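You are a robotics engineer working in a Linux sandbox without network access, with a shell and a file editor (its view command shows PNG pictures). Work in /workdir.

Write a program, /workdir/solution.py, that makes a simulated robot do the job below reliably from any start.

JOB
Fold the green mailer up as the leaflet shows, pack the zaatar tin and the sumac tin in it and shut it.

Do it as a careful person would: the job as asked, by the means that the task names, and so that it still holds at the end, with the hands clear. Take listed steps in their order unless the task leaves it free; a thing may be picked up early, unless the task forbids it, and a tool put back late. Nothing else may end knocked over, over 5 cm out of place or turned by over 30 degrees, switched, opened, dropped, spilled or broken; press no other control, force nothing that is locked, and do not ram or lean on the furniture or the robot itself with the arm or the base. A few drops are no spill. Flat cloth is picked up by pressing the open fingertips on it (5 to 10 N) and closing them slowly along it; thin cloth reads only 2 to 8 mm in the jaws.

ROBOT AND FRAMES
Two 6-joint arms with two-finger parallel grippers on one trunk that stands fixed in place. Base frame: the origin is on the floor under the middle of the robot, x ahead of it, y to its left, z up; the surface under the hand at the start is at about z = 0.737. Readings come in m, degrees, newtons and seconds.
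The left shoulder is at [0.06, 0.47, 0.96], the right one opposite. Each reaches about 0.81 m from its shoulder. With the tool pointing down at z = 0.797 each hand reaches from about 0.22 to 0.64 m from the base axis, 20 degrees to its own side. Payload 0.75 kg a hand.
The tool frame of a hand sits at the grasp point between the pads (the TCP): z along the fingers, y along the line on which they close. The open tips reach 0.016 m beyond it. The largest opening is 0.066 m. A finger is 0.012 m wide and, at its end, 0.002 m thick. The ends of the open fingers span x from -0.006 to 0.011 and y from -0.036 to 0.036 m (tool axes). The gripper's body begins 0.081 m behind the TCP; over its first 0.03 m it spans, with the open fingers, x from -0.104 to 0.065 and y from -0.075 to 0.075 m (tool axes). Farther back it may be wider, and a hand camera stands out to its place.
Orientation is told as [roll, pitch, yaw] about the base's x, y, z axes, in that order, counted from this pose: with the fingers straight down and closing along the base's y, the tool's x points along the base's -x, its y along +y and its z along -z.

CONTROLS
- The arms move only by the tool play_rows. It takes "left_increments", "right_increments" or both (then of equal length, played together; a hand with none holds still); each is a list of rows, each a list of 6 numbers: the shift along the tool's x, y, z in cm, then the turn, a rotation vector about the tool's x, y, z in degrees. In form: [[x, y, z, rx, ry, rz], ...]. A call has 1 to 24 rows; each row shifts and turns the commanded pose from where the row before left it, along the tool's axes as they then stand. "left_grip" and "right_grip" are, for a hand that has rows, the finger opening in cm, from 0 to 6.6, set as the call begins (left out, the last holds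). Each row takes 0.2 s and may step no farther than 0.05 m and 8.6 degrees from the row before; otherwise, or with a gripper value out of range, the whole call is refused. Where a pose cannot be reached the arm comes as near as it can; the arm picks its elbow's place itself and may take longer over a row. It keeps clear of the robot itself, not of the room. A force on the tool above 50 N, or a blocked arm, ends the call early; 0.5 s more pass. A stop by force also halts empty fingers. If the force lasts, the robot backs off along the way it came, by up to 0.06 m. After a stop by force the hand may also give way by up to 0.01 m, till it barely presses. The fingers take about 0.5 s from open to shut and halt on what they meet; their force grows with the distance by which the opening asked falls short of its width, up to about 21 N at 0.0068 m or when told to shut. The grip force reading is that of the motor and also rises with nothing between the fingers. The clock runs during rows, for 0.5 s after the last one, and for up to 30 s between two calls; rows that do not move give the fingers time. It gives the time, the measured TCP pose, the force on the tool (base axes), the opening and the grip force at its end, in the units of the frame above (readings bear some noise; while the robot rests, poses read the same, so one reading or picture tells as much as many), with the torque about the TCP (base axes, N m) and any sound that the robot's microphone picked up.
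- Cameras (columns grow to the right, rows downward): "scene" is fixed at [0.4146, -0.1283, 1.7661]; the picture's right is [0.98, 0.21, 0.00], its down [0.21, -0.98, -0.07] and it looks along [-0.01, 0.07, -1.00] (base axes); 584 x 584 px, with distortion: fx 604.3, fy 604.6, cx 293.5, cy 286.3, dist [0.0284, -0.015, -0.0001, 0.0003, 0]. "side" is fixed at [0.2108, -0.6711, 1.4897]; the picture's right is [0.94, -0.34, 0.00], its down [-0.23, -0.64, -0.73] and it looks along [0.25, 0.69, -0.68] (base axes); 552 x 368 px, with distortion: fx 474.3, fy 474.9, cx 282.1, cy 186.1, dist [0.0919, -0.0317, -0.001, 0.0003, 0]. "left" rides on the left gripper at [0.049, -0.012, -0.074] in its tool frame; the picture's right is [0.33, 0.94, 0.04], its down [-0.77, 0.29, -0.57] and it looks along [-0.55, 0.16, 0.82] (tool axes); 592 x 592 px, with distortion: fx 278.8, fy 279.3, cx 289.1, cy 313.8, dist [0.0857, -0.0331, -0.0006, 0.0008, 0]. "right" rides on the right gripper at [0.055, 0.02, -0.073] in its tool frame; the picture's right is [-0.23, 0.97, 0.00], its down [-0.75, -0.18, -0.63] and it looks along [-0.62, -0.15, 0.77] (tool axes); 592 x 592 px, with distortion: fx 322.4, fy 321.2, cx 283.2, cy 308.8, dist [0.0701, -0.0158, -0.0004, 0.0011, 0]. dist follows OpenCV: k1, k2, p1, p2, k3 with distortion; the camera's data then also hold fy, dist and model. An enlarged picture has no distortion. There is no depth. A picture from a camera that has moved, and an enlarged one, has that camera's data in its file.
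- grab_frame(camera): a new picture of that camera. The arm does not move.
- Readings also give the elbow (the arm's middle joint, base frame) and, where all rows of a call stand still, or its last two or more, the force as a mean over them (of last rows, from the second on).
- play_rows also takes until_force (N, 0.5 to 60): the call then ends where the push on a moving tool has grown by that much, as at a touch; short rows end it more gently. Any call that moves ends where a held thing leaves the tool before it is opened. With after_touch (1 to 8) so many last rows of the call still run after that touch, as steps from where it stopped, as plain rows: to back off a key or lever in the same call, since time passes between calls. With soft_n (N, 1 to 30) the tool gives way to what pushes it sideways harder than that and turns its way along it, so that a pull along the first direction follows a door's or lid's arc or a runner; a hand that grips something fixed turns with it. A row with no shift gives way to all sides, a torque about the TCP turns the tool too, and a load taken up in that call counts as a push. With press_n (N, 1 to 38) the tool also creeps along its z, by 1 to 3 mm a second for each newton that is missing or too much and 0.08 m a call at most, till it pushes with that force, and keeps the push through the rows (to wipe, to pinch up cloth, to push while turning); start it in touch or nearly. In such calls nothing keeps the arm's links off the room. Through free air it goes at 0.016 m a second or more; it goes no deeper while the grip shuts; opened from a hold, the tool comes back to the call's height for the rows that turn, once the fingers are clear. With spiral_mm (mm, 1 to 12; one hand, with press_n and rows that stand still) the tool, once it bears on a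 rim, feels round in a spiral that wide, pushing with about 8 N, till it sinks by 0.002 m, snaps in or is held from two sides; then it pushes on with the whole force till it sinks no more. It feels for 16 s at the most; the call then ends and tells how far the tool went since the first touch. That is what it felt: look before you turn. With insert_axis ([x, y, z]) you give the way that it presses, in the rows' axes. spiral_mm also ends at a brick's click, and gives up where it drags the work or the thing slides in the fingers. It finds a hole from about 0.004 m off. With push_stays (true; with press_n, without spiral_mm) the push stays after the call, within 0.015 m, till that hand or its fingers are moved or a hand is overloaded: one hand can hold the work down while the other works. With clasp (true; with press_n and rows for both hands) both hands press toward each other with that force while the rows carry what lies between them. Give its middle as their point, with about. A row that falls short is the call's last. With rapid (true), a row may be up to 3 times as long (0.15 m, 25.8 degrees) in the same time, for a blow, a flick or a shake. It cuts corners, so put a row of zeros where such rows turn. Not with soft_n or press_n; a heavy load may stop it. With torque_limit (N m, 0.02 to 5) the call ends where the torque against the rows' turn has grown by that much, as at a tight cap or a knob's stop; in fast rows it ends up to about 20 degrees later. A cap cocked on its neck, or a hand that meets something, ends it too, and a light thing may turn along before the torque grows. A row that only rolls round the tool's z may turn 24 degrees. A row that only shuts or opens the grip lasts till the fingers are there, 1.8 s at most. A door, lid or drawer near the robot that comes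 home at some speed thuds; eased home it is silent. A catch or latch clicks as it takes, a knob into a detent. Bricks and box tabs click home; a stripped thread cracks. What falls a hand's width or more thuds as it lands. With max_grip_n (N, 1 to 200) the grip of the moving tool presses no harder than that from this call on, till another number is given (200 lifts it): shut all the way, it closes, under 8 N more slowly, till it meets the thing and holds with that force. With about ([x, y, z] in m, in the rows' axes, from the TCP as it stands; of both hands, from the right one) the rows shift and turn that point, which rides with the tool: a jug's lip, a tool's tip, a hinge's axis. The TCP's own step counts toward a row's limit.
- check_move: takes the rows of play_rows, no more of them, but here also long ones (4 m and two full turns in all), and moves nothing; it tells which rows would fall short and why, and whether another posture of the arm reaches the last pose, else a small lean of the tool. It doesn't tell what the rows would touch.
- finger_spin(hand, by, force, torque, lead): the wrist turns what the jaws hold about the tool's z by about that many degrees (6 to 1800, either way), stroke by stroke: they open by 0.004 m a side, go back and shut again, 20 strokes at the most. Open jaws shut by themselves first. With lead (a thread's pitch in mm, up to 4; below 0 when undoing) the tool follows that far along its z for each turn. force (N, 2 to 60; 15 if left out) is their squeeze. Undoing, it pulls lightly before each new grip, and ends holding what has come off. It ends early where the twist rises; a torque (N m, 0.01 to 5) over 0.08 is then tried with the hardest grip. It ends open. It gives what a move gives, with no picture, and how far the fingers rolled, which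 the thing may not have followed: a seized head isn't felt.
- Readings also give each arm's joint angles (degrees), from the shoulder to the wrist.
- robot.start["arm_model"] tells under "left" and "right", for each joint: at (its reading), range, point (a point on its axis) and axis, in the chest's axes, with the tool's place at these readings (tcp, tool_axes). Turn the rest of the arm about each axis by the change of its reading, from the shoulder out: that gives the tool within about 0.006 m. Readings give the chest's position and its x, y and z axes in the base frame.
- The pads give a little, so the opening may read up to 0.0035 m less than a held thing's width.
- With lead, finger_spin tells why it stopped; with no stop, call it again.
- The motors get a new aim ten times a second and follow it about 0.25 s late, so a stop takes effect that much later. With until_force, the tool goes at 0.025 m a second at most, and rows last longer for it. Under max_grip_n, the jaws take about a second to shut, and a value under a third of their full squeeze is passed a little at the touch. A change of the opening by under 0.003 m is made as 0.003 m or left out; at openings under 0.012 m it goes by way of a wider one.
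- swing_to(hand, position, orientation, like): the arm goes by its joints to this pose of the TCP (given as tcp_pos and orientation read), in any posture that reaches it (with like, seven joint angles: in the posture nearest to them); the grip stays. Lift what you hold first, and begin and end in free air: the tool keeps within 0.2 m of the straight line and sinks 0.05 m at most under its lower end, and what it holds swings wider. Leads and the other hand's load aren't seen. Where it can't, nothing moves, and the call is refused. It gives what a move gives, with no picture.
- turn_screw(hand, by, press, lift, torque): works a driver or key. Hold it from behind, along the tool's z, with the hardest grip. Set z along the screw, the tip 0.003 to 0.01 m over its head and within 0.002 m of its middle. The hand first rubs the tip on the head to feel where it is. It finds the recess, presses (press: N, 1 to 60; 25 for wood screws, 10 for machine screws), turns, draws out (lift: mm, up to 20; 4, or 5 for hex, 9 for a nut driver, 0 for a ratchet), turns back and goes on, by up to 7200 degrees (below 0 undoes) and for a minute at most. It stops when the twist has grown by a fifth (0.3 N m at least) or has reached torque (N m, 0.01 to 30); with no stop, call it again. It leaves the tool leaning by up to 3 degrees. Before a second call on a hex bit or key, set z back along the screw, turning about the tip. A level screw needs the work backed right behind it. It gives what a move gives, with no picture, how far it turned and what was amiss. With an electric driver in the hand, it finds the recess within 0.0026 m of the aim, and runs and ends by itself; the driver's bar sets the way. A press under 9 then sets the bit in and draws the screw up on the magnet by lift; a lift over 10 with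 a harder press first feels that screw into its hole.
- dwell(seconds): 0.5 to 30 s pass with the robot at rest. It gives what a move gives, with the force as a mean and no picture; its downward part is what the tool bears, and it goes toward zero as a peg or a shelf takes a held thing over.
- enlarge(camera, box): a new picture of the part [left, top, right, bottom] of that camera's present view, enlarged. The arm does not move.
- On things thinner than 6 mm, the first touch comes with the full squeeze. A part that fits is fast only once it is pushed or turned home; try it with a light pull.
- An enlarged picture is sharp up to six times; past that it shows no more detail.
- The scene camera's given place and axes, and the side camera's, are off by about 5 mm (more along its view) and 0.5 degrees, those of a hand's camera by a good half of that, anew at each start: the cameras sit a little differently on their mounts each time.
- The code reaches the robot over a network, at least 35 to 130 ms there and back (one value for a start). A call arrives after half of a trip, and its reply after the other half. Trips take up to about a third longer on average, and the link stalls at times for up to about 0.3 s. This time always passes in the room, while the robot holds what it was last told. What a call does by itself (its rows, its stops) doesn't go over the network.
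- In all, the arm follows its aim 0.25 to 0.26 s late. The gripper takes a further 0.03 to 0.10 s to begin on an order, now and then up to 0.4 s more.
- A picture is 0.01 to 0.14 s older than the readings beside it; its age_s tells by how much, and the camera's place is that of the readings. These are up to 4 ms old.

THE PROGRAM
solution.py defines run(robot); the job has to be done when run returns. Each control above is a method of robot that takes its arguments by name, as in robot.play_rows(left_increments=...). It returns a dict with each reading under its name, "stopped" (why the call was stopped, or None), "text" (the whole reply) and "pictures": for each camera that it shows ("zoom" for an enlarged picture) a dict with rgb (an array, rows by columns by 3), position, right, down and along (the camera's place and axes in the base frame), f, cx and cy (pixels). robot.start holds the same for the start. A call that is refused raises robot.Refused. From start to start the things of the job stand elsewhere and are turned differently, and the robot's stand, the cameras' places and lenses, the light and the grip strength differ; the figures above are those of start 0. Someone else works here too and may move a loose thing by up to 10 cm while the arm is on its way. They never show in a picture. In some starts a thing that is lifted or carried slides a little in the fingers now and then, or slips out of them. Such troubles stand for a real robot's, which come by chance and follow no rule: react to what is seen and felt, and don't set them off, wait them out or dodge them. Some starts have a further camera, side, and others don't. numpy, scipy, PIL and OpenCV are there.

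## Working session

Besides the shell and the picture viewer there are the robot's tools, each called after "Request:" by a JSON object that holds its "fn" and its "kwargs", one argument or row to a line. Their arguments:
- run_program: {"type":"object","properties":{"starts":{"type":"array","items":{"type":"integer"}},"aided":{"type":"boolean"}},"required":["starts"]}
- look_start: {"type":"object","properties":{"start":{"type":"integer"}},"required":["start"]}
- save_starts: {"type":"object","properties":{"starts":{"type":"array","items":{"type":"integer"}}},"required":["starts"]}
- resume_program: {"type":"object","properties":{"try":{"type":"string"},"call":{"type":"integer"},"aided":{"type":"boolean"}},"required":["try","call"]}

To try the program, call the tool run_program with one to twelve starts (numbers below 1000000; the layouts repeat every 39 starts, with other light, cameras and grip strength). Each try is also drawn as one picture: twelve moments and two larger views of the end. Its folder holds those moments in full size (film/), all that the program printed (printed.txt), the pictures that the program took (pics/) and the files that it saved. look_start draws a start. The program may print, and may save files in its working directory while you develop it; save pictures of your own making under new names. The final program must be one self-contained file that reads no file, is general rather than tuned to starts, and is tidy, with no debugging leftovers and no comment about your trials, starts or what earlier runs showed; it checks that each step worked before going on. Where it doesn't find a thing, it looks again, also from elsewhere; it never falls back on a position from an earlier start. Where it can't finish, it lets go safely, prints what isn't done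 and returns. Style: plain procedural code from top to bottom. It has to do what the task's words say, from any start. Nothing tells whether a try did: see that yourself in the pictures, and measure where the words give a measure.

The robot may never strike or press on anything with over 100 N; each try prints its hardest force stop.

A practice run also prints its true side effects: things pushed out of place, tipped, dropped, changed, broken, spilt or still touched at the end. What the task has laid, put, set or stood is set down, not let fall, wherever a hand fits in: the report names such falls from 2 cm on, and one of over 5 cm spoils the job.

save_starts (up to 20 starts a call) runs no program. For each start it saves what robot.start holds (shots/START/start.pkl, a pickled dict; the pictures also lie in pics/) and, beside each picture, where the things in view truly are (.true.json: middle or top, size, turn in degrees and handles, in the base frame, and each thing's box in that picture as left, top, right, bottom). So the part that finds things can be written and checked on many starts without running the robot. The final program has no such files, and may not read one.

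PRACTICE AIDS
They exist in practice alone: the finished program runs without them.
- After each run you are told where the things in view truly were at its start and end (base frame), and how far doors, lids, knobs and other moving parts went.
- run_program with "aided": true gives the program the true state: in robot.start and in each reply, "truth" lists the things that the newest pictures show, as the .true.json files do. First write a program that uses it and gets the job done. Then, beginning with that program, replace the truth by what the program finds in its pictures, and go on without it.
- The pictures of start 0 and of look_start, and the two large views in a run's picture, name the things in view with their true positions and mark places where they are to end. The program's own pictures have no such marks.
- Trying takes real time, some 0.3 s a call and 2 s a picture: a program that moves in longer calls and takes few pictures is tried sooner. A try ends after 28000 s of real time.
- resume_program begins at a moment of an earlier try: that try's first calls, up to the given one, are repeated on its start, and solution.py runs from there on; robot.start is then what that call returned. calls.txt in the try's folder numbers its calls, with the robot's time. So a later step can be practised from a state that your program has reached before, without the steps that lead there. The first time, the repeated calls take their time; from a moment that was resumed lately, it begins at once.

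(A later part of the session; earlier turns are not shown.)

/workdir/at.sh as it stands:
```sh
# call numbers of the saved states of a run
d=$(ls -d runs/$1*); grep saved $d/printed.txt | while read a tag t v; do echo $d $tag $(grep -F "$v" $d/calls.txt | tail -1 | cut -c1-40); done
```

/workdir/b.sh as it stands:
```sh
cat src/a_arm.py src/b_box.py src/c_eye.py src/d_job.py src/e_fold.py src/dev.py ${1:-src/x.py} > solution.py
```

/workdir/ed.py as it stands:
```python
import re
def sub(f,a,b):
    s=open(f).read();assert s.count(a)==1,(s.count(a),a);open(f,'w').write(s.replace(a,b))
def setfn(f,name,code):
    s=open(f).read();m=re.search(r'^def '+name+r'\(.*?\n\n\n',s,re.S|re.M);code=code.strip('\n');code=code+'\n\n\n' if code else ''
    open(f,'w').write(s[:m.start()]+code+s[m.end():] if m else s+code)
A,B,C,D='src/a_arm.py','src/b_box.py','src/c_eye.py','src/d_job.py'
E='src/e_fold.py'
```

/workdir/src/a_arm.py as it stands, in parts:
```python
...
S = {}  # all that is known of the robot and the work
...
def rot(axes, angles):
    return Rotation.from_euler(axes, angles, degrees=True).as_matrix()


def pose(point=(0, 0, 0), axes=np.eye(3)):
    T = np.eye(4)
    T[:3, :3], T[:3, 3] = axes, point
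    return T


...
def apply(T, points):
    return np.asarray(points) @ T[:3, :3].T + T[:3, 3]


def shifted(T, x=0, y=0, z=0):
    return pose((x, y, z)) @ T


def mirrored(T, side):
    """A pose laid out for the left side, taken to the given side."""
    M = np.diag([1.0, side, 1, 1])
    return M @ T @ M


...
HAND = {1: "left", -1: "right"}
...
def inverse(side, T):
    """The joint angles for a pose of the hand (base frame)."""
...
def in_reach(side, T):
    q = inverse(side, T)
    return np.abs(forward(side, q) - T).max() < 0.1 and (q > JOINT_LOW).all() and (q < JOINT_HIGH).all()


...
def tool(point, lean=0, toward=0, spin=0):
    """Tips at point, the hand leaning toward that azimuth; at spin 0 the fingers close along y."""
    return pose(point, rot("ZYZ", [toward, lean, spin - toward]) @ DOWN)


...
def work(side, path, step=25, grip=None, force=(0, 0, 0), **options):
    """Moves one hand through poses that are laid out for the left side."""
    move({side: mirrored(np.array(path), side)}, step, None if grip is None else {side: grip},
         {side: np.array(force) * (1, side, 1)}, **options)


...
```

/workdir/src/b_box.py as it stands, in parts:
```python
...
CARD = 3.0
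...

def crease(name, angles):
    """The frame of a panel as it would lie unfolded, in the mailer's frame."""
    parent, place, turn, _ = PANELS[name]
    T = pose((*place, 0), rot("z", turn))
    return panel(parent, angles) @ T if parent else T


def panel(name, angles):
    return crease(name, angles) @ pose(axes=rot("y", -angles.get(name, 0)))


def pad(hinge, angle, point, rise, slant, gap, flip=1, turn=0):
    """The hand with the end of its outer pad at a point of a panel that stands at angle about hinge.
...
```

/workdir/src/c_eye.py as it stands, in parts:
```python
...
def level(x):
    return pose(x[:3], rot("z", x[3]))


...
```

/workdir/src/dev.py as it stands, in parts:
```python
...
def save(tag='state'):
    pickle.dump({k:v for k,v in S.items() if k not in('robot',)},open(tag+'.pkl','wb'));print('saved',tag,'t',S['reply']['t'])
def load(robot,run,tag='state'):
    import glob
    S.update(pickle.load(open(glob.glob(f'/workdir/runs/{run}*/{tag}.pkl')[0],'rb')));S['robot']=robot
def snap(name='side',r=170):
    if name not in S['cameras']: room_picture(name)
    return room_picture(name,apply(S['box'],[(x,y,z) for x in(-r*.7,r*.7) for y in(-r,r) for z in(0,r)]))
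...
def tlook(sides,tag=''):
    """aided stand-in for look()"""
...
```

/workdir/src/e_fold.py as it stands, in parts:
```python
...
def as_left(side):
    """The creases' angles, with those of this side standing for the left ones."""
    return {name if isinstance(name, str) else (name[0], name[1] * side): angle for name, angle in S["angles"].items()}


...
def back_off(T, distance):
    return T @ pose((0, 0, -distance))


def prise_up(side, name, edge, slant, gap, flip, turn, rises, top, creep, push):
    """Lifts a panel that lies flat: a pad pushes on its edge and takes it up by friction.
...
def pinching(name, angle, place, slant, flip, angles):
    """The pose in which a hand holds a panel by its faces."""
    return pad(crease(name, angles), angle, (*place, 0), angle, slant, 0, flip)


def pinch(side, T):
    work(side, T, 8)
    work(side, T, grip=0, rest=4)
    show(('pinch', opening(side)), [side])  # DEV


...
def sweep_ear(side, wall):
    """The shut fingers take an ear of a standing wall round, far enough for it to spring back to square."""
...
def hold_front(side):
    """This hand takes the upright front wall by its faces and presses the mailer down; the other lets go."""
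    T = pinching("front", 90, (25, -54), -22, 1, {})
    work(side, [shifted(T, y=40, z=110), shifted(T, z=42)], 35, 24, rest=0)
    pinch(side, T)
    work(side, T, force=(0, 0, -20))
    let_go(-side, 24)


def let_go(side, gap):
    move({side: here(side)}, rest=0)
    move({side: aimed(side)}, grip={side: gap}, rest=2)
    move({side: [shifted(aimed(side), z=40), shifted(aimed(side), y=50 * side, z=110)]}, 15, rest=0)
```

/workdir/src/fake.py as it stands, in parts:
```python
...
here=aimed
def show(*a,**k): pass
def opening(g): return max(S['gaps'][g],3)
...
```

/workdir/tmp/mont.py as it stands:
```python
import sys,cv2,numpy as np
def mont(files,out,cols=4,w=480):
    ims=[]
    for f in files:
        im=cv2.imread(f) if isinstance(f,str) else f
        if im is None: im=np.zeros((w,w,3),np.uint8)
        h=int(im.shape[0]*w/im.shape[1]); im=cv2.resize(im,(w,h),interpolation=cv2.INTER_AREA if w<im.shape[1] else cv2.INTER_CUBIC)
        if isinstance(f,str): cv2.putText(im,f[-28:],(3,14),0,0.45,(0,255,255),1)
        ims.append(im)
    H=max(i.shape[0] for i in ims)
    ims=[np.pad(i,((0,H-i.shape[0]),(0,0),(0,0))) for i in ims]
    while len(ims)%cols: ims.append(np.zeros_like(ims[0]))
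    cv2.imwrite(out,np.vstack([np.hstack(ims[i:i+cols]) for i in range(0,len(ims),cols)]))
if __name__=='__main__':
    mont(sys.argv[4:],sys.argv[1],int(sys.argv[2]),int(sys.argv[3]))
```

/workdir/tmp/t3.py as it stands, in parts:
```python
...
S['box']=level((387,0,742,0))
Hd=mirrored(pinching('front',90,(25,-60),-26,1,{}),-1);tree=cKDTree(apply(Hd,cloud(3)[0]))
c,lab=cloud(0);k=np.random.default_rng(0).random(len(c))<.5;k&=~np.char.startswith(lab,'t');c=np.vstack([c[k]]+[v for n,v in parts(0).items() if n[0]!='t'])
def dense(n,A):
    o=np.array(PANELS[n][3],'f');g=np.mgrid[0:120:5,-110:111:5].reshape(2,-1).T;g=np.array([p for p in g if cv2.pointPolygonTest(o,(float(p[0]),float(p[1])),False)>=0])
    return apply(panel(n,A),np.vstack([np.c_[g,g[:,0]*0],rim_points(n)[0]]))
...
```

```bash
cd /workdir && python - <<'E'
from ed import *
sub(E,'(25, -54), -22','(25, -51), -21')
setfn(E,'on_inner_wall','''
def on_inner_wall(angles, reach, rise, gap):
    """The hand with its outer pad on the outside of the left inner wall; a gap below 0 means its inner pad."""
    point = apply(panel(("inner", 1), dict(zip(SIDE_WALL, angles))), (reach, 8, -CARD / 2))
    return pad(pose(point, rot("z", 90)), 0, (0, 0, 0), rise, -8, gap, -1)
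''')
setfn(E,'raise_side','''
def raise_side(side):
    """Pushes a lifted side wall upright and bends its inner half inward."""
    start = np.array([as_left(side)[name] for name in SIDE_WALL])
    depth = min(14, on_inner_wall(start, 53, 90, 0)[2, 3] - 3)

    def at(angles):
        share = np.clip((sum(angles) - 75) / 30, 0, 1)
        return back_off(on_inner_wall(angles, 53 - depth * share, np.clip(sum(angles), 66, 90), 30), -depth * (1 - share))

    before = shifted(at(start), y=10)
    work(side, [shifted(before, z=80), shifted(back_off(before, depth), z=10)], 35, 30, rest=0)
    work(side, [back_off(before, depth), before], 8)
    upright, bent, rest = np.maximum((85, 15, 15), start), (91, 52, 52), (45, 22, 22)
    work(side, [at(a) for a in np.r_[np.linspace(start, upright, 12), np.linspace(upright, bent, 8)]], 12,
         force=np.r_[np.linspace((0, -3, 2), (0, -2, 0), 12), np.linspace((0, -2, 0), (0, -1, -4), 8)])
    show('bent', [side])  # DEV
    work(side, [at(a) for a in np.linspace(bent, rest, 8)] + [shifted(at(rest), y=10, z=50)], 20, rest=0)
''')
setfn(E,'roll_in','''
def roll_in(side):
    """One finger takes the inner wall down while the other backs the outer wall; then they squeeze the tabs home."""
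    start = np.array([as_left(side)[name] for name in SIDE_WALL])
    over = [on_inner_wall(a, 33, 90, -46) for a in np.linspace(start, (91, 45, 45), 10)]
    work(side, [shifted(over[0], y=20, z=60), shifted(over[0], y=18, z=25)], 35, 42, rest=0)
    work(side, [shifted(over[0], y=15)] + over, 10, force=np.linspace((0, 0, 0), (0, -1, -4), 11), rest=0)
    show('level', [side])  # DEV

    def astride(gap, height):
        return pose((-8, 95.5 - gap / 2, height), over[0][:3, :3])

    work(side, [astride(42, 50), astride(42, 25)], 5, force=(0, 0, -7), rest=0)
    show('down', [side])  # DEV
    for gap, height in ((34, 19), (26, 16), (18, 14)):
        work(side, astride(gap, height), 3, gap, force=(0, 0, -5), rest=0)
        show((gap, round(opening(side))), [side])  # DEV
    work(side, astride(11, 13), 3, 0, force=(0, 0, -5), rest=3)
    show(('shut', opening(side)), [side])  # DEV
    let_go(side, 24)
''')
sub(B,'''

def crease(''','''SIDE_WALL = [("outer", 1), ("top", 1), ("inner", 1)]


def crease(''')
E
cat > tmp/t2.py <<'E'
exec(open('src/fake.py').read())
S['box']=level((387,0,742,0));A=S['angles'];A['front']=90;A['back']=69
VIEW=tool((-25,140,150),5,-60,-60)
S['aim'][-1]=S['box']@mirrored(pinching('front',90,(25,-52),-20,1,{}),-1);S['gaps'][-1]=3;S['skip']=['front',('front ear',-1)]+SIDE_WALL;work(1,VIEW)
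for g in HAND: A['front ear',g]=A['back ear',g]=86
prise_up(1,('outer',1),(115.1,8),0,40,-1,0,(82,104),36,4,5);work(1,VIEW)
A.update(zip(SIDE_WALL,(10,3,3)));raise_side(1);work(1,VIEW)
A.update(zip(SIDE_WALL,(52,28,28)));A['back']=90;roll_in(1);work(1,VIEW)
E
python tmp/t2.py
cat > src/x.py <<'E'
VIEW=tool((-25,140,150),5,-60,-60)
def look(g,tag=''):
    work(g,VIEW,40,66,rest=2);tlook([g],tag)
def run(robot):
    load(robot,'035','w');S['split']=2
    for g in (1,-1):
        sweep_ear(g,'front');look(g,'fe');sweep_ear(g,'back');look(g,'be')
        if g==1: hold_front(g);look(-g,'swap');save('s')
    save('e')
    prise_up(g,('outer',1),(115.1,8),0,40,-1,0,(82,104),36,4,5);look(g,'prised');save('p')
    if S['angles']['outer',g]<3: return
    raise_side(g);look(g,'raised');save('r');roll_in(g);look(g,'rolled');save('d')
E
sh b.sh
```

```text
8 raise_side LREACH=(0,[-28,27,111,-37,45,-179],1)
9 raise_side LREACH=(0,[-28,30,111,-39,42,-176],1)
10 raise_side LREACH=(0,[-32,27,107,-35,46,175],3) R:hand=(-6,cam,19)
11 raise_side R:hand=(-6,cam,0)
14 roll_in L:wingL=(0,cam,0) L:lid=(0,cam,5) L:tuck=(1,cam,5) R:hand=(18,cam,10)
15 roll_in L:lid=(0,cam,0) L:fearL=(0,tf-,1) L:wingL=(0,cam,0) R:hand=(6,cam,1) L:bearL=(0,tf-,1)
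16 roll_in L:lid=(0,cam,0) L:fearL=(0,tf-,0) L:bearL=(0,f-,0) L:wingL=(0,cam,0) R:hand=(10,cam,0)
17 roll_in L:lid=(0,cam,0) L:fearL=(0,tf-,0) L:bearL=(0,f-,0) L:wingL=(0,cam,0) R:hand=(14,cam,0)
18 roll_in L:lid=(0,cam,0) L:fearL=(0,tf-,0) L:bearL=(0,f-,0) L:wingL=(0,cam,0) R:hand=(18,cam,0)
19 roll_in L:lid=(0,cam,0) L:fearL=(-1,tf-,0) L:bearL=(-1,f-,0) L:wingL=(0,cam,0) R:hand=(21,cam,0)
21 let_go L:lid=(0,cam,0) L:fearL=(7,tf-,0) L:bearL=(7,f-,0) L:wingL=(0,cam,0) R:hand=(21,cam,0)
22 let_go L:lid=(0,cam,0) L:fearL=(7,tf-,0) L:bearL=(7,tf-,0) L:wingL=(0,cam,0) R:hand=(21,cam,0) L:tuck=(1,cam,1)
23  L:tuck=(7,rail,0)
```

Request:
{"fn": "resume_program", "kwargs": {
  "try": "035_start27",
  "call": 257,
  "aided": true
}}

```text
start 27: the program ran to its end; ended at 408 s after 94 calls; force stops 0; side effects: parcel front is still touched; picture: runs/036_start27/film.png
truly, at the start (base frame, m): green mailer middle [0.327, -0.068, 0.741], turned -85.0 degrees; zaatar tin middle [0.282, 0.284, 0.764], turned -113.0 degrees; green mailer inside top [0.331, -0.067, 0.742], turned -85.0 degrees; sumac tin middle [0.355, 0.295, 0.764], turned 153.0 degrees; green mailer front wall middle [0.241, -0.075, 0.741], turned to 0.0 degrees (shut 90.0, open 0.0); narrow beech board middle [0.328, 0.286, 0.744], turned 80.0 degrees; green mailer left outer wall middle [0.317, 0.053, 0.741], turned to -0.0 degrees (shut 90.0, open 0.0); green mailer left front ear middle [0.233, 0.041, 0.741], turned to -0.0 degrees (shut 90.0, open 0.0); green mailer back wall middle [0.414, -0.061, 0.741], turned to -0.0 degrees (shut 90.0, open 0.0); green mailer left wall top middle [0.315, 0.084, 0.741], turned to 0.0 degrees (shut 90.0, open 0.0); green mailer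 right front ear middle [0.252, -0.19, 0.741], turned to -0.0 degrees (shut 90.0, open 0.0); green mailer right outer wall middle [0.337, -0.188, 0.741], turned to -0.0 degrees (shut 90.0, open 0.0); green mailer left back ear middle [0.403, 0.055, 0.741], turned to 0.0 degrees (shut 90.0, open 0.0); green mailer left inner wall middle [0.312, 0.114, 0.741], turned to 0.0 degrees (shut 90.0, open 0.0); green mailer right wall top middle [0.34, -0.219, 0.741], turned to 0.0 degrees (shut 90.0, open 0.0); green mailer right back ear middle [0.422, -0.176, 0.741], turned to 0.0 degrees (shut 90.0, open 0.0)
truly, at the end (base frame, m): green mailer middle [0.401, -0.001, 0.741], turned -94.0 degrees; zaatar tin middle [0.282, 0.285, 0.764], turned -112.0 degrees; green mailer inside top [0.405, -0.001, 0.742], turned -94.0 degrees; sumac tin middle [0.355, 0.297, 0.764], turned 154.0 degrees; green mailer left front ear middle [0.374, 0.098, 0.767], turned to 75.2 degrees (shut 90.0, open 0.0); green mailer front wall middle [0.341, 0.004, 0.768], turned to 88.8 degrees (shut 90.0, open 0.0); green mailer left outer wall middle [0.41, 0.12, 0.741], turned to 0.9 degrees (shut 90.0, open 0.0); green mailer left wall top middle [0.413, 0.151, 0.742], turned to -0.2 degrees (shut 90.0, open 0.0); green mailer right lid wing middle [0.473, -0.099, 0.854], turned to 57.5 degrees (shut 90.0, open 0.0); green mailer left back ear middle [0.465, 0.107, 0.77], turned to 30.1 degrees (shut 90.0, open 0.0); green mailer left inner wall middle [0.415, 0.181, 0.742], turned to 0.2 degrees (shut 90.0, open 0.0); green mailer back wall middle [0.469, -0.006, 0.767], turned to 69.6 degrees (shut 90.0, open 0.0); green mailer right front ear middle [0.36, -0.092, 0.767], turned to 80.8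 degrees (shut 90.0, open 0.0); green mailer right back ear middle [0.448, -0.117, 0.77], turned to 31.1 degrees (shut 90.0, open 0.0); green mailer left lid wing middle [0.487, 0.086, 0.854], turned to 57.2 degrees (shut 90.0, open 0.0); green mailer right inner wall middle [0.387, -0.181, 0.748], turned to 0.6 degrees (shut 90.0, open 0.0)
truly, parts that move: green mailer front wall turns from 90 (shut) to 0 (open) degrees: 0 at the start, 0 to 89.7 on the way, 88.8 at the end; green mailer left outer wall turns from 90 (shut) to 0 (open) degrees: -0 at the start, -1.2 to 1 on the way, 0.9 at the end; green mailer left front ear turns from 90 (shut) to 0 (open) degrees: -0 at the start, -0 to 148.9 on the way, 75.2 at the end; green mailer back wall turns from 90 (shut) to 0 (open) degrees: -0 at the start, -0 to 83.3 on the way, 69.6 at the end; green mailer left wall top turns from 90 (shut) to 0 (open) degrees: 0 at the start, -0.2 to 0.3 on the way, -0.2 at the end; green mailer right front ear turns from 90 (shut) to 0 (open) degrees: -0 at the start, -0 to 151.5 on the way, 80.8 at the end; green mailer right outer wall turns from 90 (shut) to 0 (open) degrees: -0 at the start, -0 to 13.8 on the way, -0 at the end; green mailer left back ear turns from 90 (shut) to 0 (open) degrees: 0 at the start, -5.4 to 30.2 on the way, 30.1 at the end
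swept Le[3,2,0]F[0,1,3]  front=88 back=69 fearL=149
LOOK fe fearL=80 ([-1, 0, 1], 0)
swept Le[1,-2,0]F[-4,6,2] box[10,-9,1,-6,0] front=89 back=70 lid=4 fearL=80 bearL=30 wingL=57
LOOK be fearL=75 front=89 back=70 wingL=57 ([10, -13, -7], 0)
('pinch', 2.0) Le[-2,-1,-2]F[6,-12,-7] box[0,4,1,2,0] back=69 fearL=75
LOOK swap bearL=30 front=88 back=69 ([0, 1, 0], 0)
saved s t 343.8
swept Re[4,-1,0]F[-1,-2,4] box[-1,4,1,1,0] front=88 fearR=152
LOOK fe fearR=82 ([0, 0, 0], 0)
swept Re[1,0,0]F[-4,-7,2] box[7,15,1,6,0] front=89 back=70 outerL=1 fearR=82 bearR=31 wingR=58
LOOK be bearR=31 front=89 wingR=58 ([8, 11, 4], 0)
saved e t 383.4
('in', 5, 0, -1) box[-2,3,1,0,0]
18 Re[1,0,-1]F[-6,-11,3]  outerR=6 topR=13 innerR=12
36 Re[-1,4,-1]F[-5,-8,3] box[-3,2,1,0,0] outerR=14 topR=33 innerR=15
LOOK prised ([-2, -2, -1], 0)
saved p t 407.7
```

```bash
cd /workdir && sh at.sh 036; cd runs/036_start27/pics; python ../../../tmp/mont.py /workdir/tmp/m.png 2 560 $(ls *.png | sed -n '3,4p')
```

```text
runs/036_start27 s 301 343.8 s play_rows
runs/036_start27 e 325 383.4 s play_rows
runs/036_start27 p 349 407.7 s play_rows
```

View /workdir/tmp/m.png

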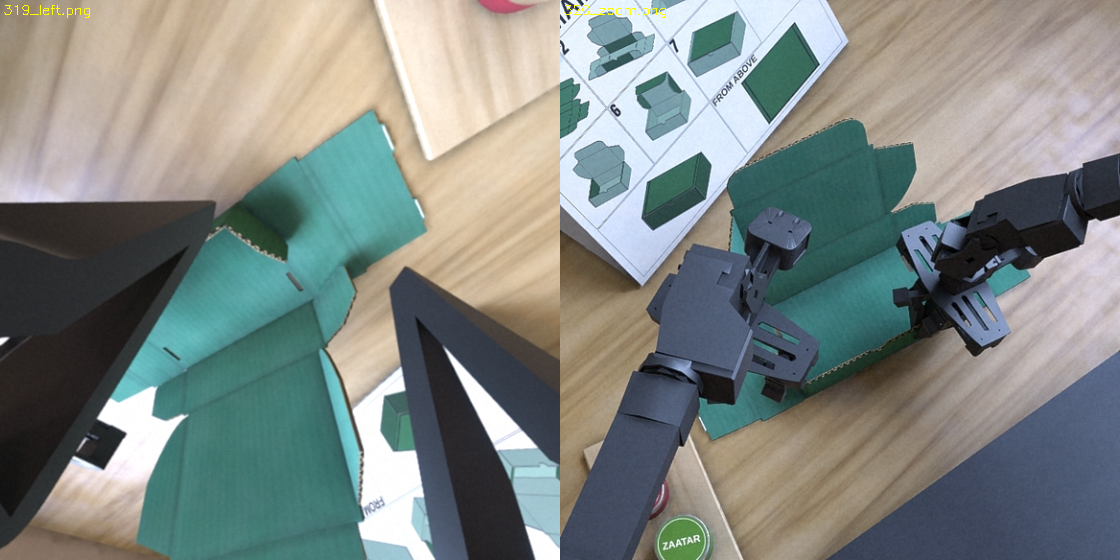

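```bash
cd /workdir && python - <<'E'
s=open('tmp/t3.py').read()
s=s[:s.index('Es=')].replace('(25,-60),-26','(25,-51),-21')+'''
Es=((-20,68),(10,90),(45,91),(78,91),(22,68),(35,91),(110,88),(150,78),(150,64));O=[(l,t,s) for l in(15,25,32,39,46,53) for t in range(45,226,15) for s in range(-210,136,15)]
tab=np.zeros((len(O),len(Es)));why=tab.astype(int)
for j,(e,b) in enumerate(Es):
    A={'back':b,'front':90,'lid':3,('front ear',1):82}
    ob=cKDTree(np.vstack([dense(n,A) for n in('lid','tuck',('wing',1),'front',('front ear',1))]))
    p=apply(crease(('back ear',1),A),rot('y',-e)@(44,-20,-5))
    for i,o in enumerate(O):
        T=tool(p,*o);q=inverse(1,S['box']@T)
        if not in_reach(1,S['box']@T): tab[i,j]=-9;continue
        P=apply(T,c);v=[ob.query(P,distance_upper_bound=40)[0].min()-2,tree.query(P,distance_upper_bound=60)[0].min()-8,P[:,2].min()+5,(q[4]-8)*2,(69-q[1])*4,174-abs(q[5])];tab[i,j]=min(v);why[i,j]=np.argmin(v)
for name,js in(('all',range(9)),('first',range(4)),('last',range(2,9))):
    m=tab[:,list(js)].min(1);print(name)
    for i in np.argsort(-m)[:5]: print('  ',O[i],tab[i].round().astype(int),why[i])
'''
open('tmp/t3.py','w').write(s)
E
time python tmp/t3.py
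```

```text
all
   (46, 105, 75) [10  8 18  5 22 18  1  1  1] [2 0 2 0 2 2 0 0 0]
   (46, 90, 90) [ 8 13  4  2 19  8  2  1  0] [0 0 0 0 0 0 0 0 0]
   (53, 105, 15) [ 8 17 16  9 20 16  0  4 12] [2 2 2 0 2 2 0 0 0]
   (53, 90, -105) [ 4 13 13 12 16 13  2  0  1] [2 2 2 2 2 2 0 0 0]
   (46, 105, 15) [14 14 10  3 29 13  0  1  4] [0 0 0 0 0 0 0 0 0]
first
   (46, 105, -90) [17 15 22 13 29 18  1 -1  1] [2 0 0 0 2 0 0 0 0]
   (46, 120, -60) [21 14 16 13 29 16 -1  0 11] [0 0 0 0 3 0 0 0 0]
   (46, 120, -195) [17 23 13 11 30 16 -1  0 13] [0 0 0 0 3 0 0 0 3]
   (46, 105, -75) [16 15 13 11 33 14  2  0 -1] [0 0 0 0 2 0 0 0 0]
   (46, 120, -15) [19 22 27 11 29 28  0 -1  3] [2 0 2 0 3 2 0 0 0]
last
   (32, 150, 60) [ 0 -1  1  2  5  1  3  7  6] [0 0 0 0 3 0 0 0 0]
   (32, 180, 120) [ 1 -1  5  1  8  3  1  5  8] [0 0 0 0 0 0 0 1 0]
   (46, 105, 75) [10  8 18  5 22 18  1  1  1] [2 0 2 0 2 2 0 0 0]
   (25, 150, -75) [ 1 -1  1  0 12  1  0  2 19] [0 0 0 0 0 0 0 0 0]
   (46, 90, 90) [ 8 13  4  2 19  8  2  1  0] [0 0 0 0 0 0 0 0 0]
real	0m37.578s
user	0m37.473s
sys	0m0.121s
```

```bash
cd /workdir && python - <<'E'
from ed import *
setfn(E,'sweep_ear','''
def sweep_ear(side, wall, goal, posture):
    """The shut fingers take an ear of a standing wall round to goal and let it spring back."""
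    name, angles = (wall + " ear", 1), as_left(side)
    start, rest = angles.get(name, 0) - 20, 0.55 * goal - 20

    def at(angle):
        gives = np.interp(angle, (start + 15, start + 35, 85, 150), (0, 12, 10, 0)) * (wall == "back")
        along = 22 if wall == "front" else -18
        return tool(apply(crease(name, {wall: angles[wall] + gives}), rot("y", -angle) @ (43, along, -5)), *posture)

    def clear(angle):
        return shifted(at(angle), y=20 * (angle > 0))

    work(side, [back_off(clear(start), 100), back_off(clear(start), 35)], 35, 0, rest=0)
    work(side, [clear(start)] + [at(a) for a in np.linspace(start, goal, 16)], 12)
    show('swept', [side])  # DEV
    start = max(start, rest - 15)
    work(side, [at(a) for a in np.linspace(goal, rest, 8)] + [clear(rest), back_off(clear(rest), 100)], 20, rest=0)
''')
sub(E,'rise, -8, gap, -1)','rise, 8, gap, -1)')
sub(E,'''        share = np.clip((sum(angles) - 75) / 30, 0, 1)
        return back_off(on_inner_wall(angles, 53 - depth * share, np.clip(sum(angles), 66, 90), 30), -depth * (1 - share))''','''        share = np.clip((sum(angles) - 60) / 30, 0, 1)
        return back_off(on_inner_wall(angles, 53 - depth * share, 73, 28), -depth * (1 - share))''')
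sub(E,'z=10)], 35, 30, rest=0)','z=10)], 35, 28, rest=0)')
E
cat > tmp/t2.py <<'E'
exec(open('src/fake.py').read())
S['box']=level((387,0,742,0));A=S['angles'];A['front']=90;A['back']=72
VIEW=tool((-25,140,150),5,-60,-60)
S['aim'][-1]=S['box']@mirrored(pinching('front',90,(25,-51),-21,1,{}),-1);S['gaps'][-1]=3;S['skip']=[('back ear',1),('front ear',-1)]+SIDE_WALL;work(1,VIEW)
_c0=clear
def clear(*a): return {k:v for k,v in _c0(*a).items() if k!='R:front'}
A['front ear',1]=82
sweep_ear(1,'back',75,(46,108,-85));work(1,VIEW);A['back ear',1]=40
sweep_ear(1,'back',150,(28,172,-170));work(1,VIEW)
for g in HAND: A['front ear',g]=A['back ear',g]=86
prise_up(1,('outer',1),(115.1,8),0,40,-1,0,(82,108),40,12,5);work(1,VIEW)
A.update(zip(SIDE_WALL,(0,15,2)));raise_side(1);work(1,VIEW);S['skip']+=[('front ear',1)]
A.update(zip(SIDE_WALL,(52,28,28)));A['back']=90;roll_in(1);work(1,VIEW)
E
python tmp/t2.py
cat > src/x.py <<'E'
VIEW=tool((-25,140,150),5,-60,-60)
def look(g,tag=''):
    work(g,VIEW,40,66,rest=2);tlook([g],tag)
def run(robot):
    load(robot,'035','w');S['split']=1
    for g in (1,-1):
        sweep_ear(g,'back',75,(46,108,-85));look(g,'be');sweep_ear(g,'back',150,(28,172,-170));look(g,'be');sweep_ear(g,'front',155,(15,90,-160));look(g,'fe')
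        if g==1: hold_front(g);look(-g,'swap');save('s')
    save('e')
    prise_up(g,('outer',1),(115.1,8),0,40,-1,0,(82,108),40,12,5);look(g,'prised');save('p')
    if S['angles']['top',g]<5: return
    raise_side(g);look(g,'raised');save('r');roll_in(g);look(g,'rolled');save('d')
E
sh b.sh
```

```text
0  R:front=(0,f-,0)
6 sweep_ear L:fearL=(0,f-,9) R:hand=(-7,cam,16)
7 sweep_ear R:hand=(-7,cam,0) L:fearL=(0,f-,5)
18 raise_side R:hand=(5,cam,19)
19 raise_side R:hand=(5,cam,0)
22 roll_in R:hand=(16,cam,10)
23 roll_in R:hand=(6,cam,1)
24 roll_in R:hand=(10,cam,0)
25 roll_in R:hand=(14,cam,0)
26 roll_in R:hand=(18,cam,0)
27 roll_in R:hand=(22,cam,0)
```

```bash
cd /workdir && head -6 tmp/t2.py > tmp/t4.py && cat >> tmp/t4.py <<'E'
A['back ear',1]=40;S['lim']=12
for p in ((25,150,-180),(27,158,-165),(20,150,-170),(25,150,-150)):
  print(p);sweep_ear(1,'back',150,p);work(1,VIEW)
E
python tmp/t4.py
```

```text
0  R:front=(0,f-,0)
(25, 150, -180)
2 sweep_ear L:wingL=(8,cam,1) R:hand=(8,cam,16)
3 sweep_ear R:hand=(8,cam,0)
(27, 158, -165)
6 sweep_ear L:wingL=(10,cam,1) R:hand=(3,cam,15)
7 sweep_ear R:hand=(3,cam,0)
(20, 150, -170)
10 sweep_ear L:wingL=(0,cam,1) R:hand=(7,cam,15)
11 sweep_ear R:hand=(8,cam,1)
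(25, 150, -150)
14 sweep_ear R:hand=(10,cam,16)
15 sweep_ear R:hand=(10,cam,0)
```

```bash
cd /workdir && sed -i 's/(28,172,-170)/(26,150,-152)/' src/x.py && sh b.sh
```

```text
(no output)
```

Request:
{"fn": "resume_program", "kwargs": {
  "try": "035_start27",
  "call": 257,
  "aided": true
}}

```text
start 27: the program crashed; ended at 468 s after 128 calls; force stops 1, the hardest at 56 N; side effects: parcel front is still touched; parcel right side is still touched; parcel right inner is still touched; picture: runs/037_start27/film.png
truly, at the start (base frame, m): green mailer middle [0.327, -0.068, 0.741], turned -85.0 degrees; zaatar tin middle [0.282, 0.284, 0.764], turned -113.0 degrees; green mailer inside top [0.331, -0.067, 0.742], turned -85.0 degrees; sumac tin middle [0.355, 0.295, 0.764], turned 153.0 degrees; green mailer front wall middle [0.241, -0.075, 0.741], turned to 0.0 degrees (shut 90.0, open 0.0); narrow beech board middle [0.328, 0.286, 0.744], turned 80.0 degrees; green mailer left outer wall middle [0.317, 0.053, 0.741], turned to -0.0 degrees (shut 90.0, open 0.0); green mailer left front ear middle [0.233, 0.041, 0.741], turned to -0.0 degrees (shut 90.0, open 0.0); green mailer back wall middle [0.414, -0.061, 0.741], turned to -0.0 degrees (shut 90.0, open 0.0); green mailer left wall top middle [0.315, 0.084, 0.741], turned to 0.0 degrees (shut 90.0, open 0.0); green mailer right front ear middle [0.252, -0.19, 0.741], turned to -0.0 degrees (shut 90.0, open 0.0); green mailer right outer wall middle [0.337, -0.188, 0.741], turned to -0.0 degrees (shut 90.0, open 0.0); green mailer left back ear middle [0.403, 0.055, 0.741], turned to 0.0 degrees (shut 90.0, open 0.0); green mailer left inner wall middle [0.312, 0.114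, 0.741], turned to 0.0 degrees (shut 90.0, open 0.0); green mailer right wall top middle [0.34, -0.219, 0.741], turned to 0.0 degrees (shut 90.0, open 0.0); green mailer right back ear middle [0.422, -0.176, 0.741], turned to 0.0 degrees (shut 90.0, open 0.0)
truly, at the end (base frame, m): green mailer middle [0.385, 0.006, 0.741], turned -91.0 degrees; zaatar tin middle [0.282, 0.285, 0.764], turned -112.0 degrees; green mailer inside top [0.389, 0.006, 0.742], turned -91.0 degrees; sumac tin middle [0.355, 0.298, 0.764], turned 155.0 degrees; green mailer right inner wall middle [0.383, -0.06, 0.793], turned to 98.3 degrees (shut 90.0, open 0.0); green mailer right wall top middle [0.383, -0.087, 0.799], turned to 11.3 degrees (shut 90.0, open 0.0); green mailer right outer wall middle [0.383, -0.087, 0.768], turned to 90.4 degrees (shut 90.0, open 0.0); green mailer left front ear middle [0.352, 0.1, 0.768], turned to 81.1 degrees (shut 90.0, open 0.0); green mailer right front ear middle [0.349, -0.084, 0.768], turned to 90.0 degrees (shut 90.0, open 0.0); green mailer front wall middle [0.324, 0.007, 0.768], turned to 87.4 degrees (shut 90.0, open 0.0); green mailer right back ear middle [0.431, -0.085, 0.776], turned to 91.2 degrees (shut 90.0, open 0.0); green mailer left outer wall middle [0.387, 0.127, 0.741], turned to 0.0 degrees (shut 90.0, open 0.0); green mailer left back ear middle [0.435, 0.1, 0.776], turned to 77.1 degrees (shut 90.0, open 0.0); green mailer back wall middle [0.456, 0.004, 0.765], turned to 62.6 degrees (shut 90.0, open 0.0); green mailer left wall top middle [0.387, 0.157, 0.741], turned to -0.2 degrees (shut 90.0, open 0.0); green mailer right lid wing middle [0.491, -0.099, 0.843], turned to 1.4 degrees (shut 90.0, open 0.0)
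truly, parts that move: green mailer front wall turns from 90 (shut) to 0 (open) degrees: 0 at the start, 0 to 89.2 on the way, 87.4 at the end; green mailer left outer wall turns from 90 (shut) to 0 (open) degrees: -0 at the start, -0 to 0.1 on the way, 0 at the end; green mailer left front ear turns from 90 (shut) to 0 (open) degrees: -0 at the start, -0 to 154.6 on the way, 81.1 at the end; green mailer back wall turns from 90 (shut) to 0 (open) degrees: -0 at the start, -0 to 77.4 on the way, 62.6 at the end; green mailer left wall top turns from 90 (shut) to 0 (open) degrees: 0 at the start, -0.2 to 0 on the way, -0.2 at the end; green mailer right front ear turns from 90 (shut) to 0 (open) degrees: -0 at the start, -0 to 158.2 on the way, 90 at the end; green mailer right outer wall turns from 90 (shut) to 0 (open) degrees: -0 at the start, -0 to 91.6 on the way, 90.4 at the end; green mailer left back ear turns from 90 (shut) to 0 (open) degrees: 0 at the start, -1.1 to 149.1 on the way, 77.1 at the end
rL=77
LOOK fe fearL=81 ([0, 0, 0], 0)
('pinch', 2.0) Le[-2,-1,-1]F[-5,5,1] box[-1,3,1,1,0] front=89 fearL=81
LOOK swap ([0, -1, -1], 0)
saved s t 354.5
swept Re[3,-2,-1]F[1,-1,-4] box[-1,5,1,1,0] front=88 back=68 bearR=71 wingR=1
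LOOK be bearR=35 back=67 ([0, 1, 0], 0)
swept Re[0,0,-2]F[-5,-8,2]  back=57 bearR=144
LOOK be bearR=74 back=57 ([0, 1, 0], 0)
swept Re[6,-2,0]F[-3,-7,3] box[-1,4,1,1,0] fearR=158 bearR=74
LOOK fe fearR=82 ([0, 0, 0], 0)
saved e t 405.0
('in', 5, -2, -1) box[-1,5,1,1,0] fearR=82
39 Re[-10,12,-2]F[-4,-6,2] box[0,5,1,1,0] topR=16
LOOK prised topR=16 ([1, 1, 0], 0)
saved p t 429.7
bent Re[0,2,4]F[0,-2,12] box[-2,4,1,1,0] back=61 outerR=91 topR=21 innerR=80 fearR=101 bearR=94
LOOK raised outerR=45 topR=22 innerR=40 fearR=84 back=62 ([-1, 0, 0], 0)
saved r t 453.3
level Re[0,-2,-1]F[-5,-10,5] box[-1,4,1,1,0] topR=33 innerR=63 fearR=90 bearR=96
down Re[4,2,24]F[-12,-18,37] box[-1,5,1,1,0] back=62 topR=16 innerR=93 fearR=120 bearR=94
(34, 39) Re[4,7,30]F[-8,-11,44]  topR=11 innerR=99 fearR=125
Traceback (most recent call last):
  File "solution.py", line 814, in run
    raise_side(g);look(g,'raised');save('r');roll_in(g);look(g,'rolled');save('d')
                                             ~~~~~~~^^^
  File "solution.py", line 741, in roll_in
    work(side, astride(gap, height), 3, gap, force=(0, 0, -5), rest=0)
    ~~~~^^^^^^^^^^^^^^^^^^^^^^^^^^^^^^^^^^^^^^^^^^^^^^^^^^^^^^^^^^^^^^
  File "solution.py", line 263, in work
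    move({side: mirrored(np.array(path), side)}, step, None if grip is None else {side: grip},
    ~~~~^^^^^^^^^^^^^^^^^^^^^^^^^^^^^^^^^^^^^^^^^^^^^^^^^^^^^^^^^^^^^^^^^^^^^^^^^^^^^^^^^^^^^^
  File "solution.py", line 219, in move
    play({side: poses[1:] + poses[-1:] * rest for side, poses in chain.items()}, grip or {}, **options)
    ~~~~^^^^^^^^^^^^^^^^^^^^^^^^^^^^^^^^^^^^^^^^^^^^^^^^^^^^^^^^^^^^^^^^^^^^^^^^^^^^^^^^^^^^^^^^^^^^^^^
  File "solution.py", line 183, in play
    raise Failed(S["reply"]["stopped"])
<run_path>.Failed: stopped in row 2 (right hand): the force on the tool passed its limit at 56 N (the readings are from after the stop); the commanded pose is now the measured one
```

```bash
cd /workdir && sh at.sh 037; head -7 runs/037_start27/printed.txt
python - <<'E'
from ed import *
setfn(E,'hold_ears','''
def hold_ears(side):
    """Lays a finger across each ear of this side and presses them down, which holds both walls upright."""
    angles, name = as_left(side), ("back ear", 1)

    def at(wall):
        return tool(apply(panel(name, dict(angles, back=wall)), (39, -46.3, 0)), 66, 90, -90) @ pose((-11.5, -19, 19))

    start = at(angles["back"])
    work(side, [shifted(start, -10, 70, 60), shifted(start, -4, 40, 16), shifted(start, 0, 0, 10)], 30, 26, rest=0)
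    work(side, start, 3, force=(0, 0, -5), rest=0)
    show('on', [side])  # DEV
    work(side, [at(wall) for wall in np.linspace(angles["back"], 90, 10)], force=(-2, 0, -7))
    show('drawn', [side])  # DEV
    work(side, at(90), force=(0, 0, -22))
    show('pressed', [side])  # DEV
'''.replace('dict(angles, back=wall)','{**angles, "back": wall}'))
setfn(E,'hold_front','''
def hold_front(side, height=25, slant=21):
    """This hand takes the upright front wall by its faces and presses the mailer down."""
    T = pinching("front", 90, (height, -51), -slant, 1, {})
    work(side, [shifted(T, y=40, z=110), shifted(T, z=42)], 35, 24, rest=0)
    pinch(side, T)
    work(side, T, force=(0, 0, -20))
''')
sub(E,'''    show('down', [side])  # DEV
''','''    show('down', [side])  # DEV
    if here(side)[2, 3] > 38: return  # DEV
''')
sub(E,'[astride(42, 50), astride(42, 25)], 5, force=(0, 0, -7)','[astride(42, 50), astride(42, 25)], 5, force=(0, 0, -5)')
sub(E,'95.5 - gap / 2','96.5 - gap / 2')
sub(E,'astride(11, 13)','astride(13, 13)')
E
cat > src/x.py <<'E'
VIEW=tool((-25,140,150),5,-60,-60)
def look(g,tag=''):
    work(g,VIEW,40,66,rest=2);tlook([g],tag)
def job():
    g=-1
    hold_front(g,33,12);let_go(-g,24);look(-g,'swap');hold_ears(-g);let_go(g,24);look(g,'held');save('h')
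    roll_in(g);snap();tlook([g],'rolled');save('d')
def run(robot):
    load(robot,'037','r');job()
E
cat > tmp/t2.py <<'E'
exec(open('src/fake.py').read());exec(open('src/x.py').read())
def tlook(*a):pass
save=snap=tlook
load(None,*sys.argv[1:3]);S['skip']=['front']+[(n,g) for n,_ in SIDE_WALL for g in HAND]*(len(sys.argv)>3)
S['gaps']={g:S['reply'][HAND[g]+'_grip_width']*1000 for g in HAND}
job()
E
python tmp/t2.py 037 r | cut -c1-170 | head -20; sh b.sh
```

```text
runs/037_start27 s 307 354.5 s play_rows
runs/037_start27 e 337 405.0 s play_rows
runs/037_start27 p 359 429.7 s play_rows
runs/037_start27 r 373 453.3 s play_rows
swept Le[3,2,1]F[1,2,-4] box[-2,4,1,2,0] front=88 back=77 bearL=71
LOOK be bearL=34 back=65 ([-1, 0, 1], 0)
swept Le[1,0,0]F[-5,6,2] box[-1,4,1,1,0] back=61 lid=3 bearL=149
LOOK be bearL=77 back=61 ([0, 0, 0], 0)
swept Le[5,1,2]F[7,-5,-3]  fearL=155 bearL=77
LOOK fe fearL=81 ([0, 0, 0], 0)
('pinch', 2.0) Le[-2,-1,-1]F[-5,5,1] box[-1,3,1,1,0] front=89 fearL=81
0 hold_front R:hand=(21,cam,1)
1 pinch R:hand=(5,cam,0)
6 let_go R:hand=(7,cam,0)
9 hold_ears L:bearL=(-1,tf+,0)
10 hold_ears L:bearL=(-1,tf+,0) L:fearL=(-1,tf-,9)
11 hold_ears L:fearL=(-1,tf-,0) L:bearL=(-1,f+,0)
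17 roll_in L:fearL=(-1,tf-,0) L:bearL=(-1,f+,0) R:innerR=(-1,tf-,2)
18 roll_in L:fearL=(-1,tf-,0) L:bearL=(-1,f+,0) R:innerR=(3,bf+,1) R:fearR=(-1,tf+,1)
19 roll_in L:fearL=(-1,tf-,0) L:bearL=(-1,f+,0) R:innerR=(2,rail,0) R:fearR=(-1,tf+,0)
20 roll_in L:fearL=(-1,tf-,0) L:bearL=(-1,f+,0) R:outerR=(6,tf+,0) R:innerR=(2,rail,0) R:fearR=(-1,tf+,0)
21 roll_in L:fearL=(-1,tf-,0) L:bearL=(-1,f+,0) R:outerR=(4,tf+,0) R:innerR=(-1,cam,0) R:fearR=(-1,tf+,0)
22 roll_in L:fearL=(-1,tf-,0) L:bearL=(-1,f+,0) R:innerR=(-1,rail,0) R:fearR=(-1,tf+,0)
24 let_go L:fearL=(-1,tf-,0) L:bearL=(-1,f+,0) R:outerR=(0,tf+,0) R:innerR=(-1,bf+,0) R:fearR=(5,tf+,0)
25 let_go L:fearL=(-1,tf-,0) L:bearL=(-1,f+,0) R:innerR=(-1,bf+,0) R:fearR=(5,tf+,0)
```

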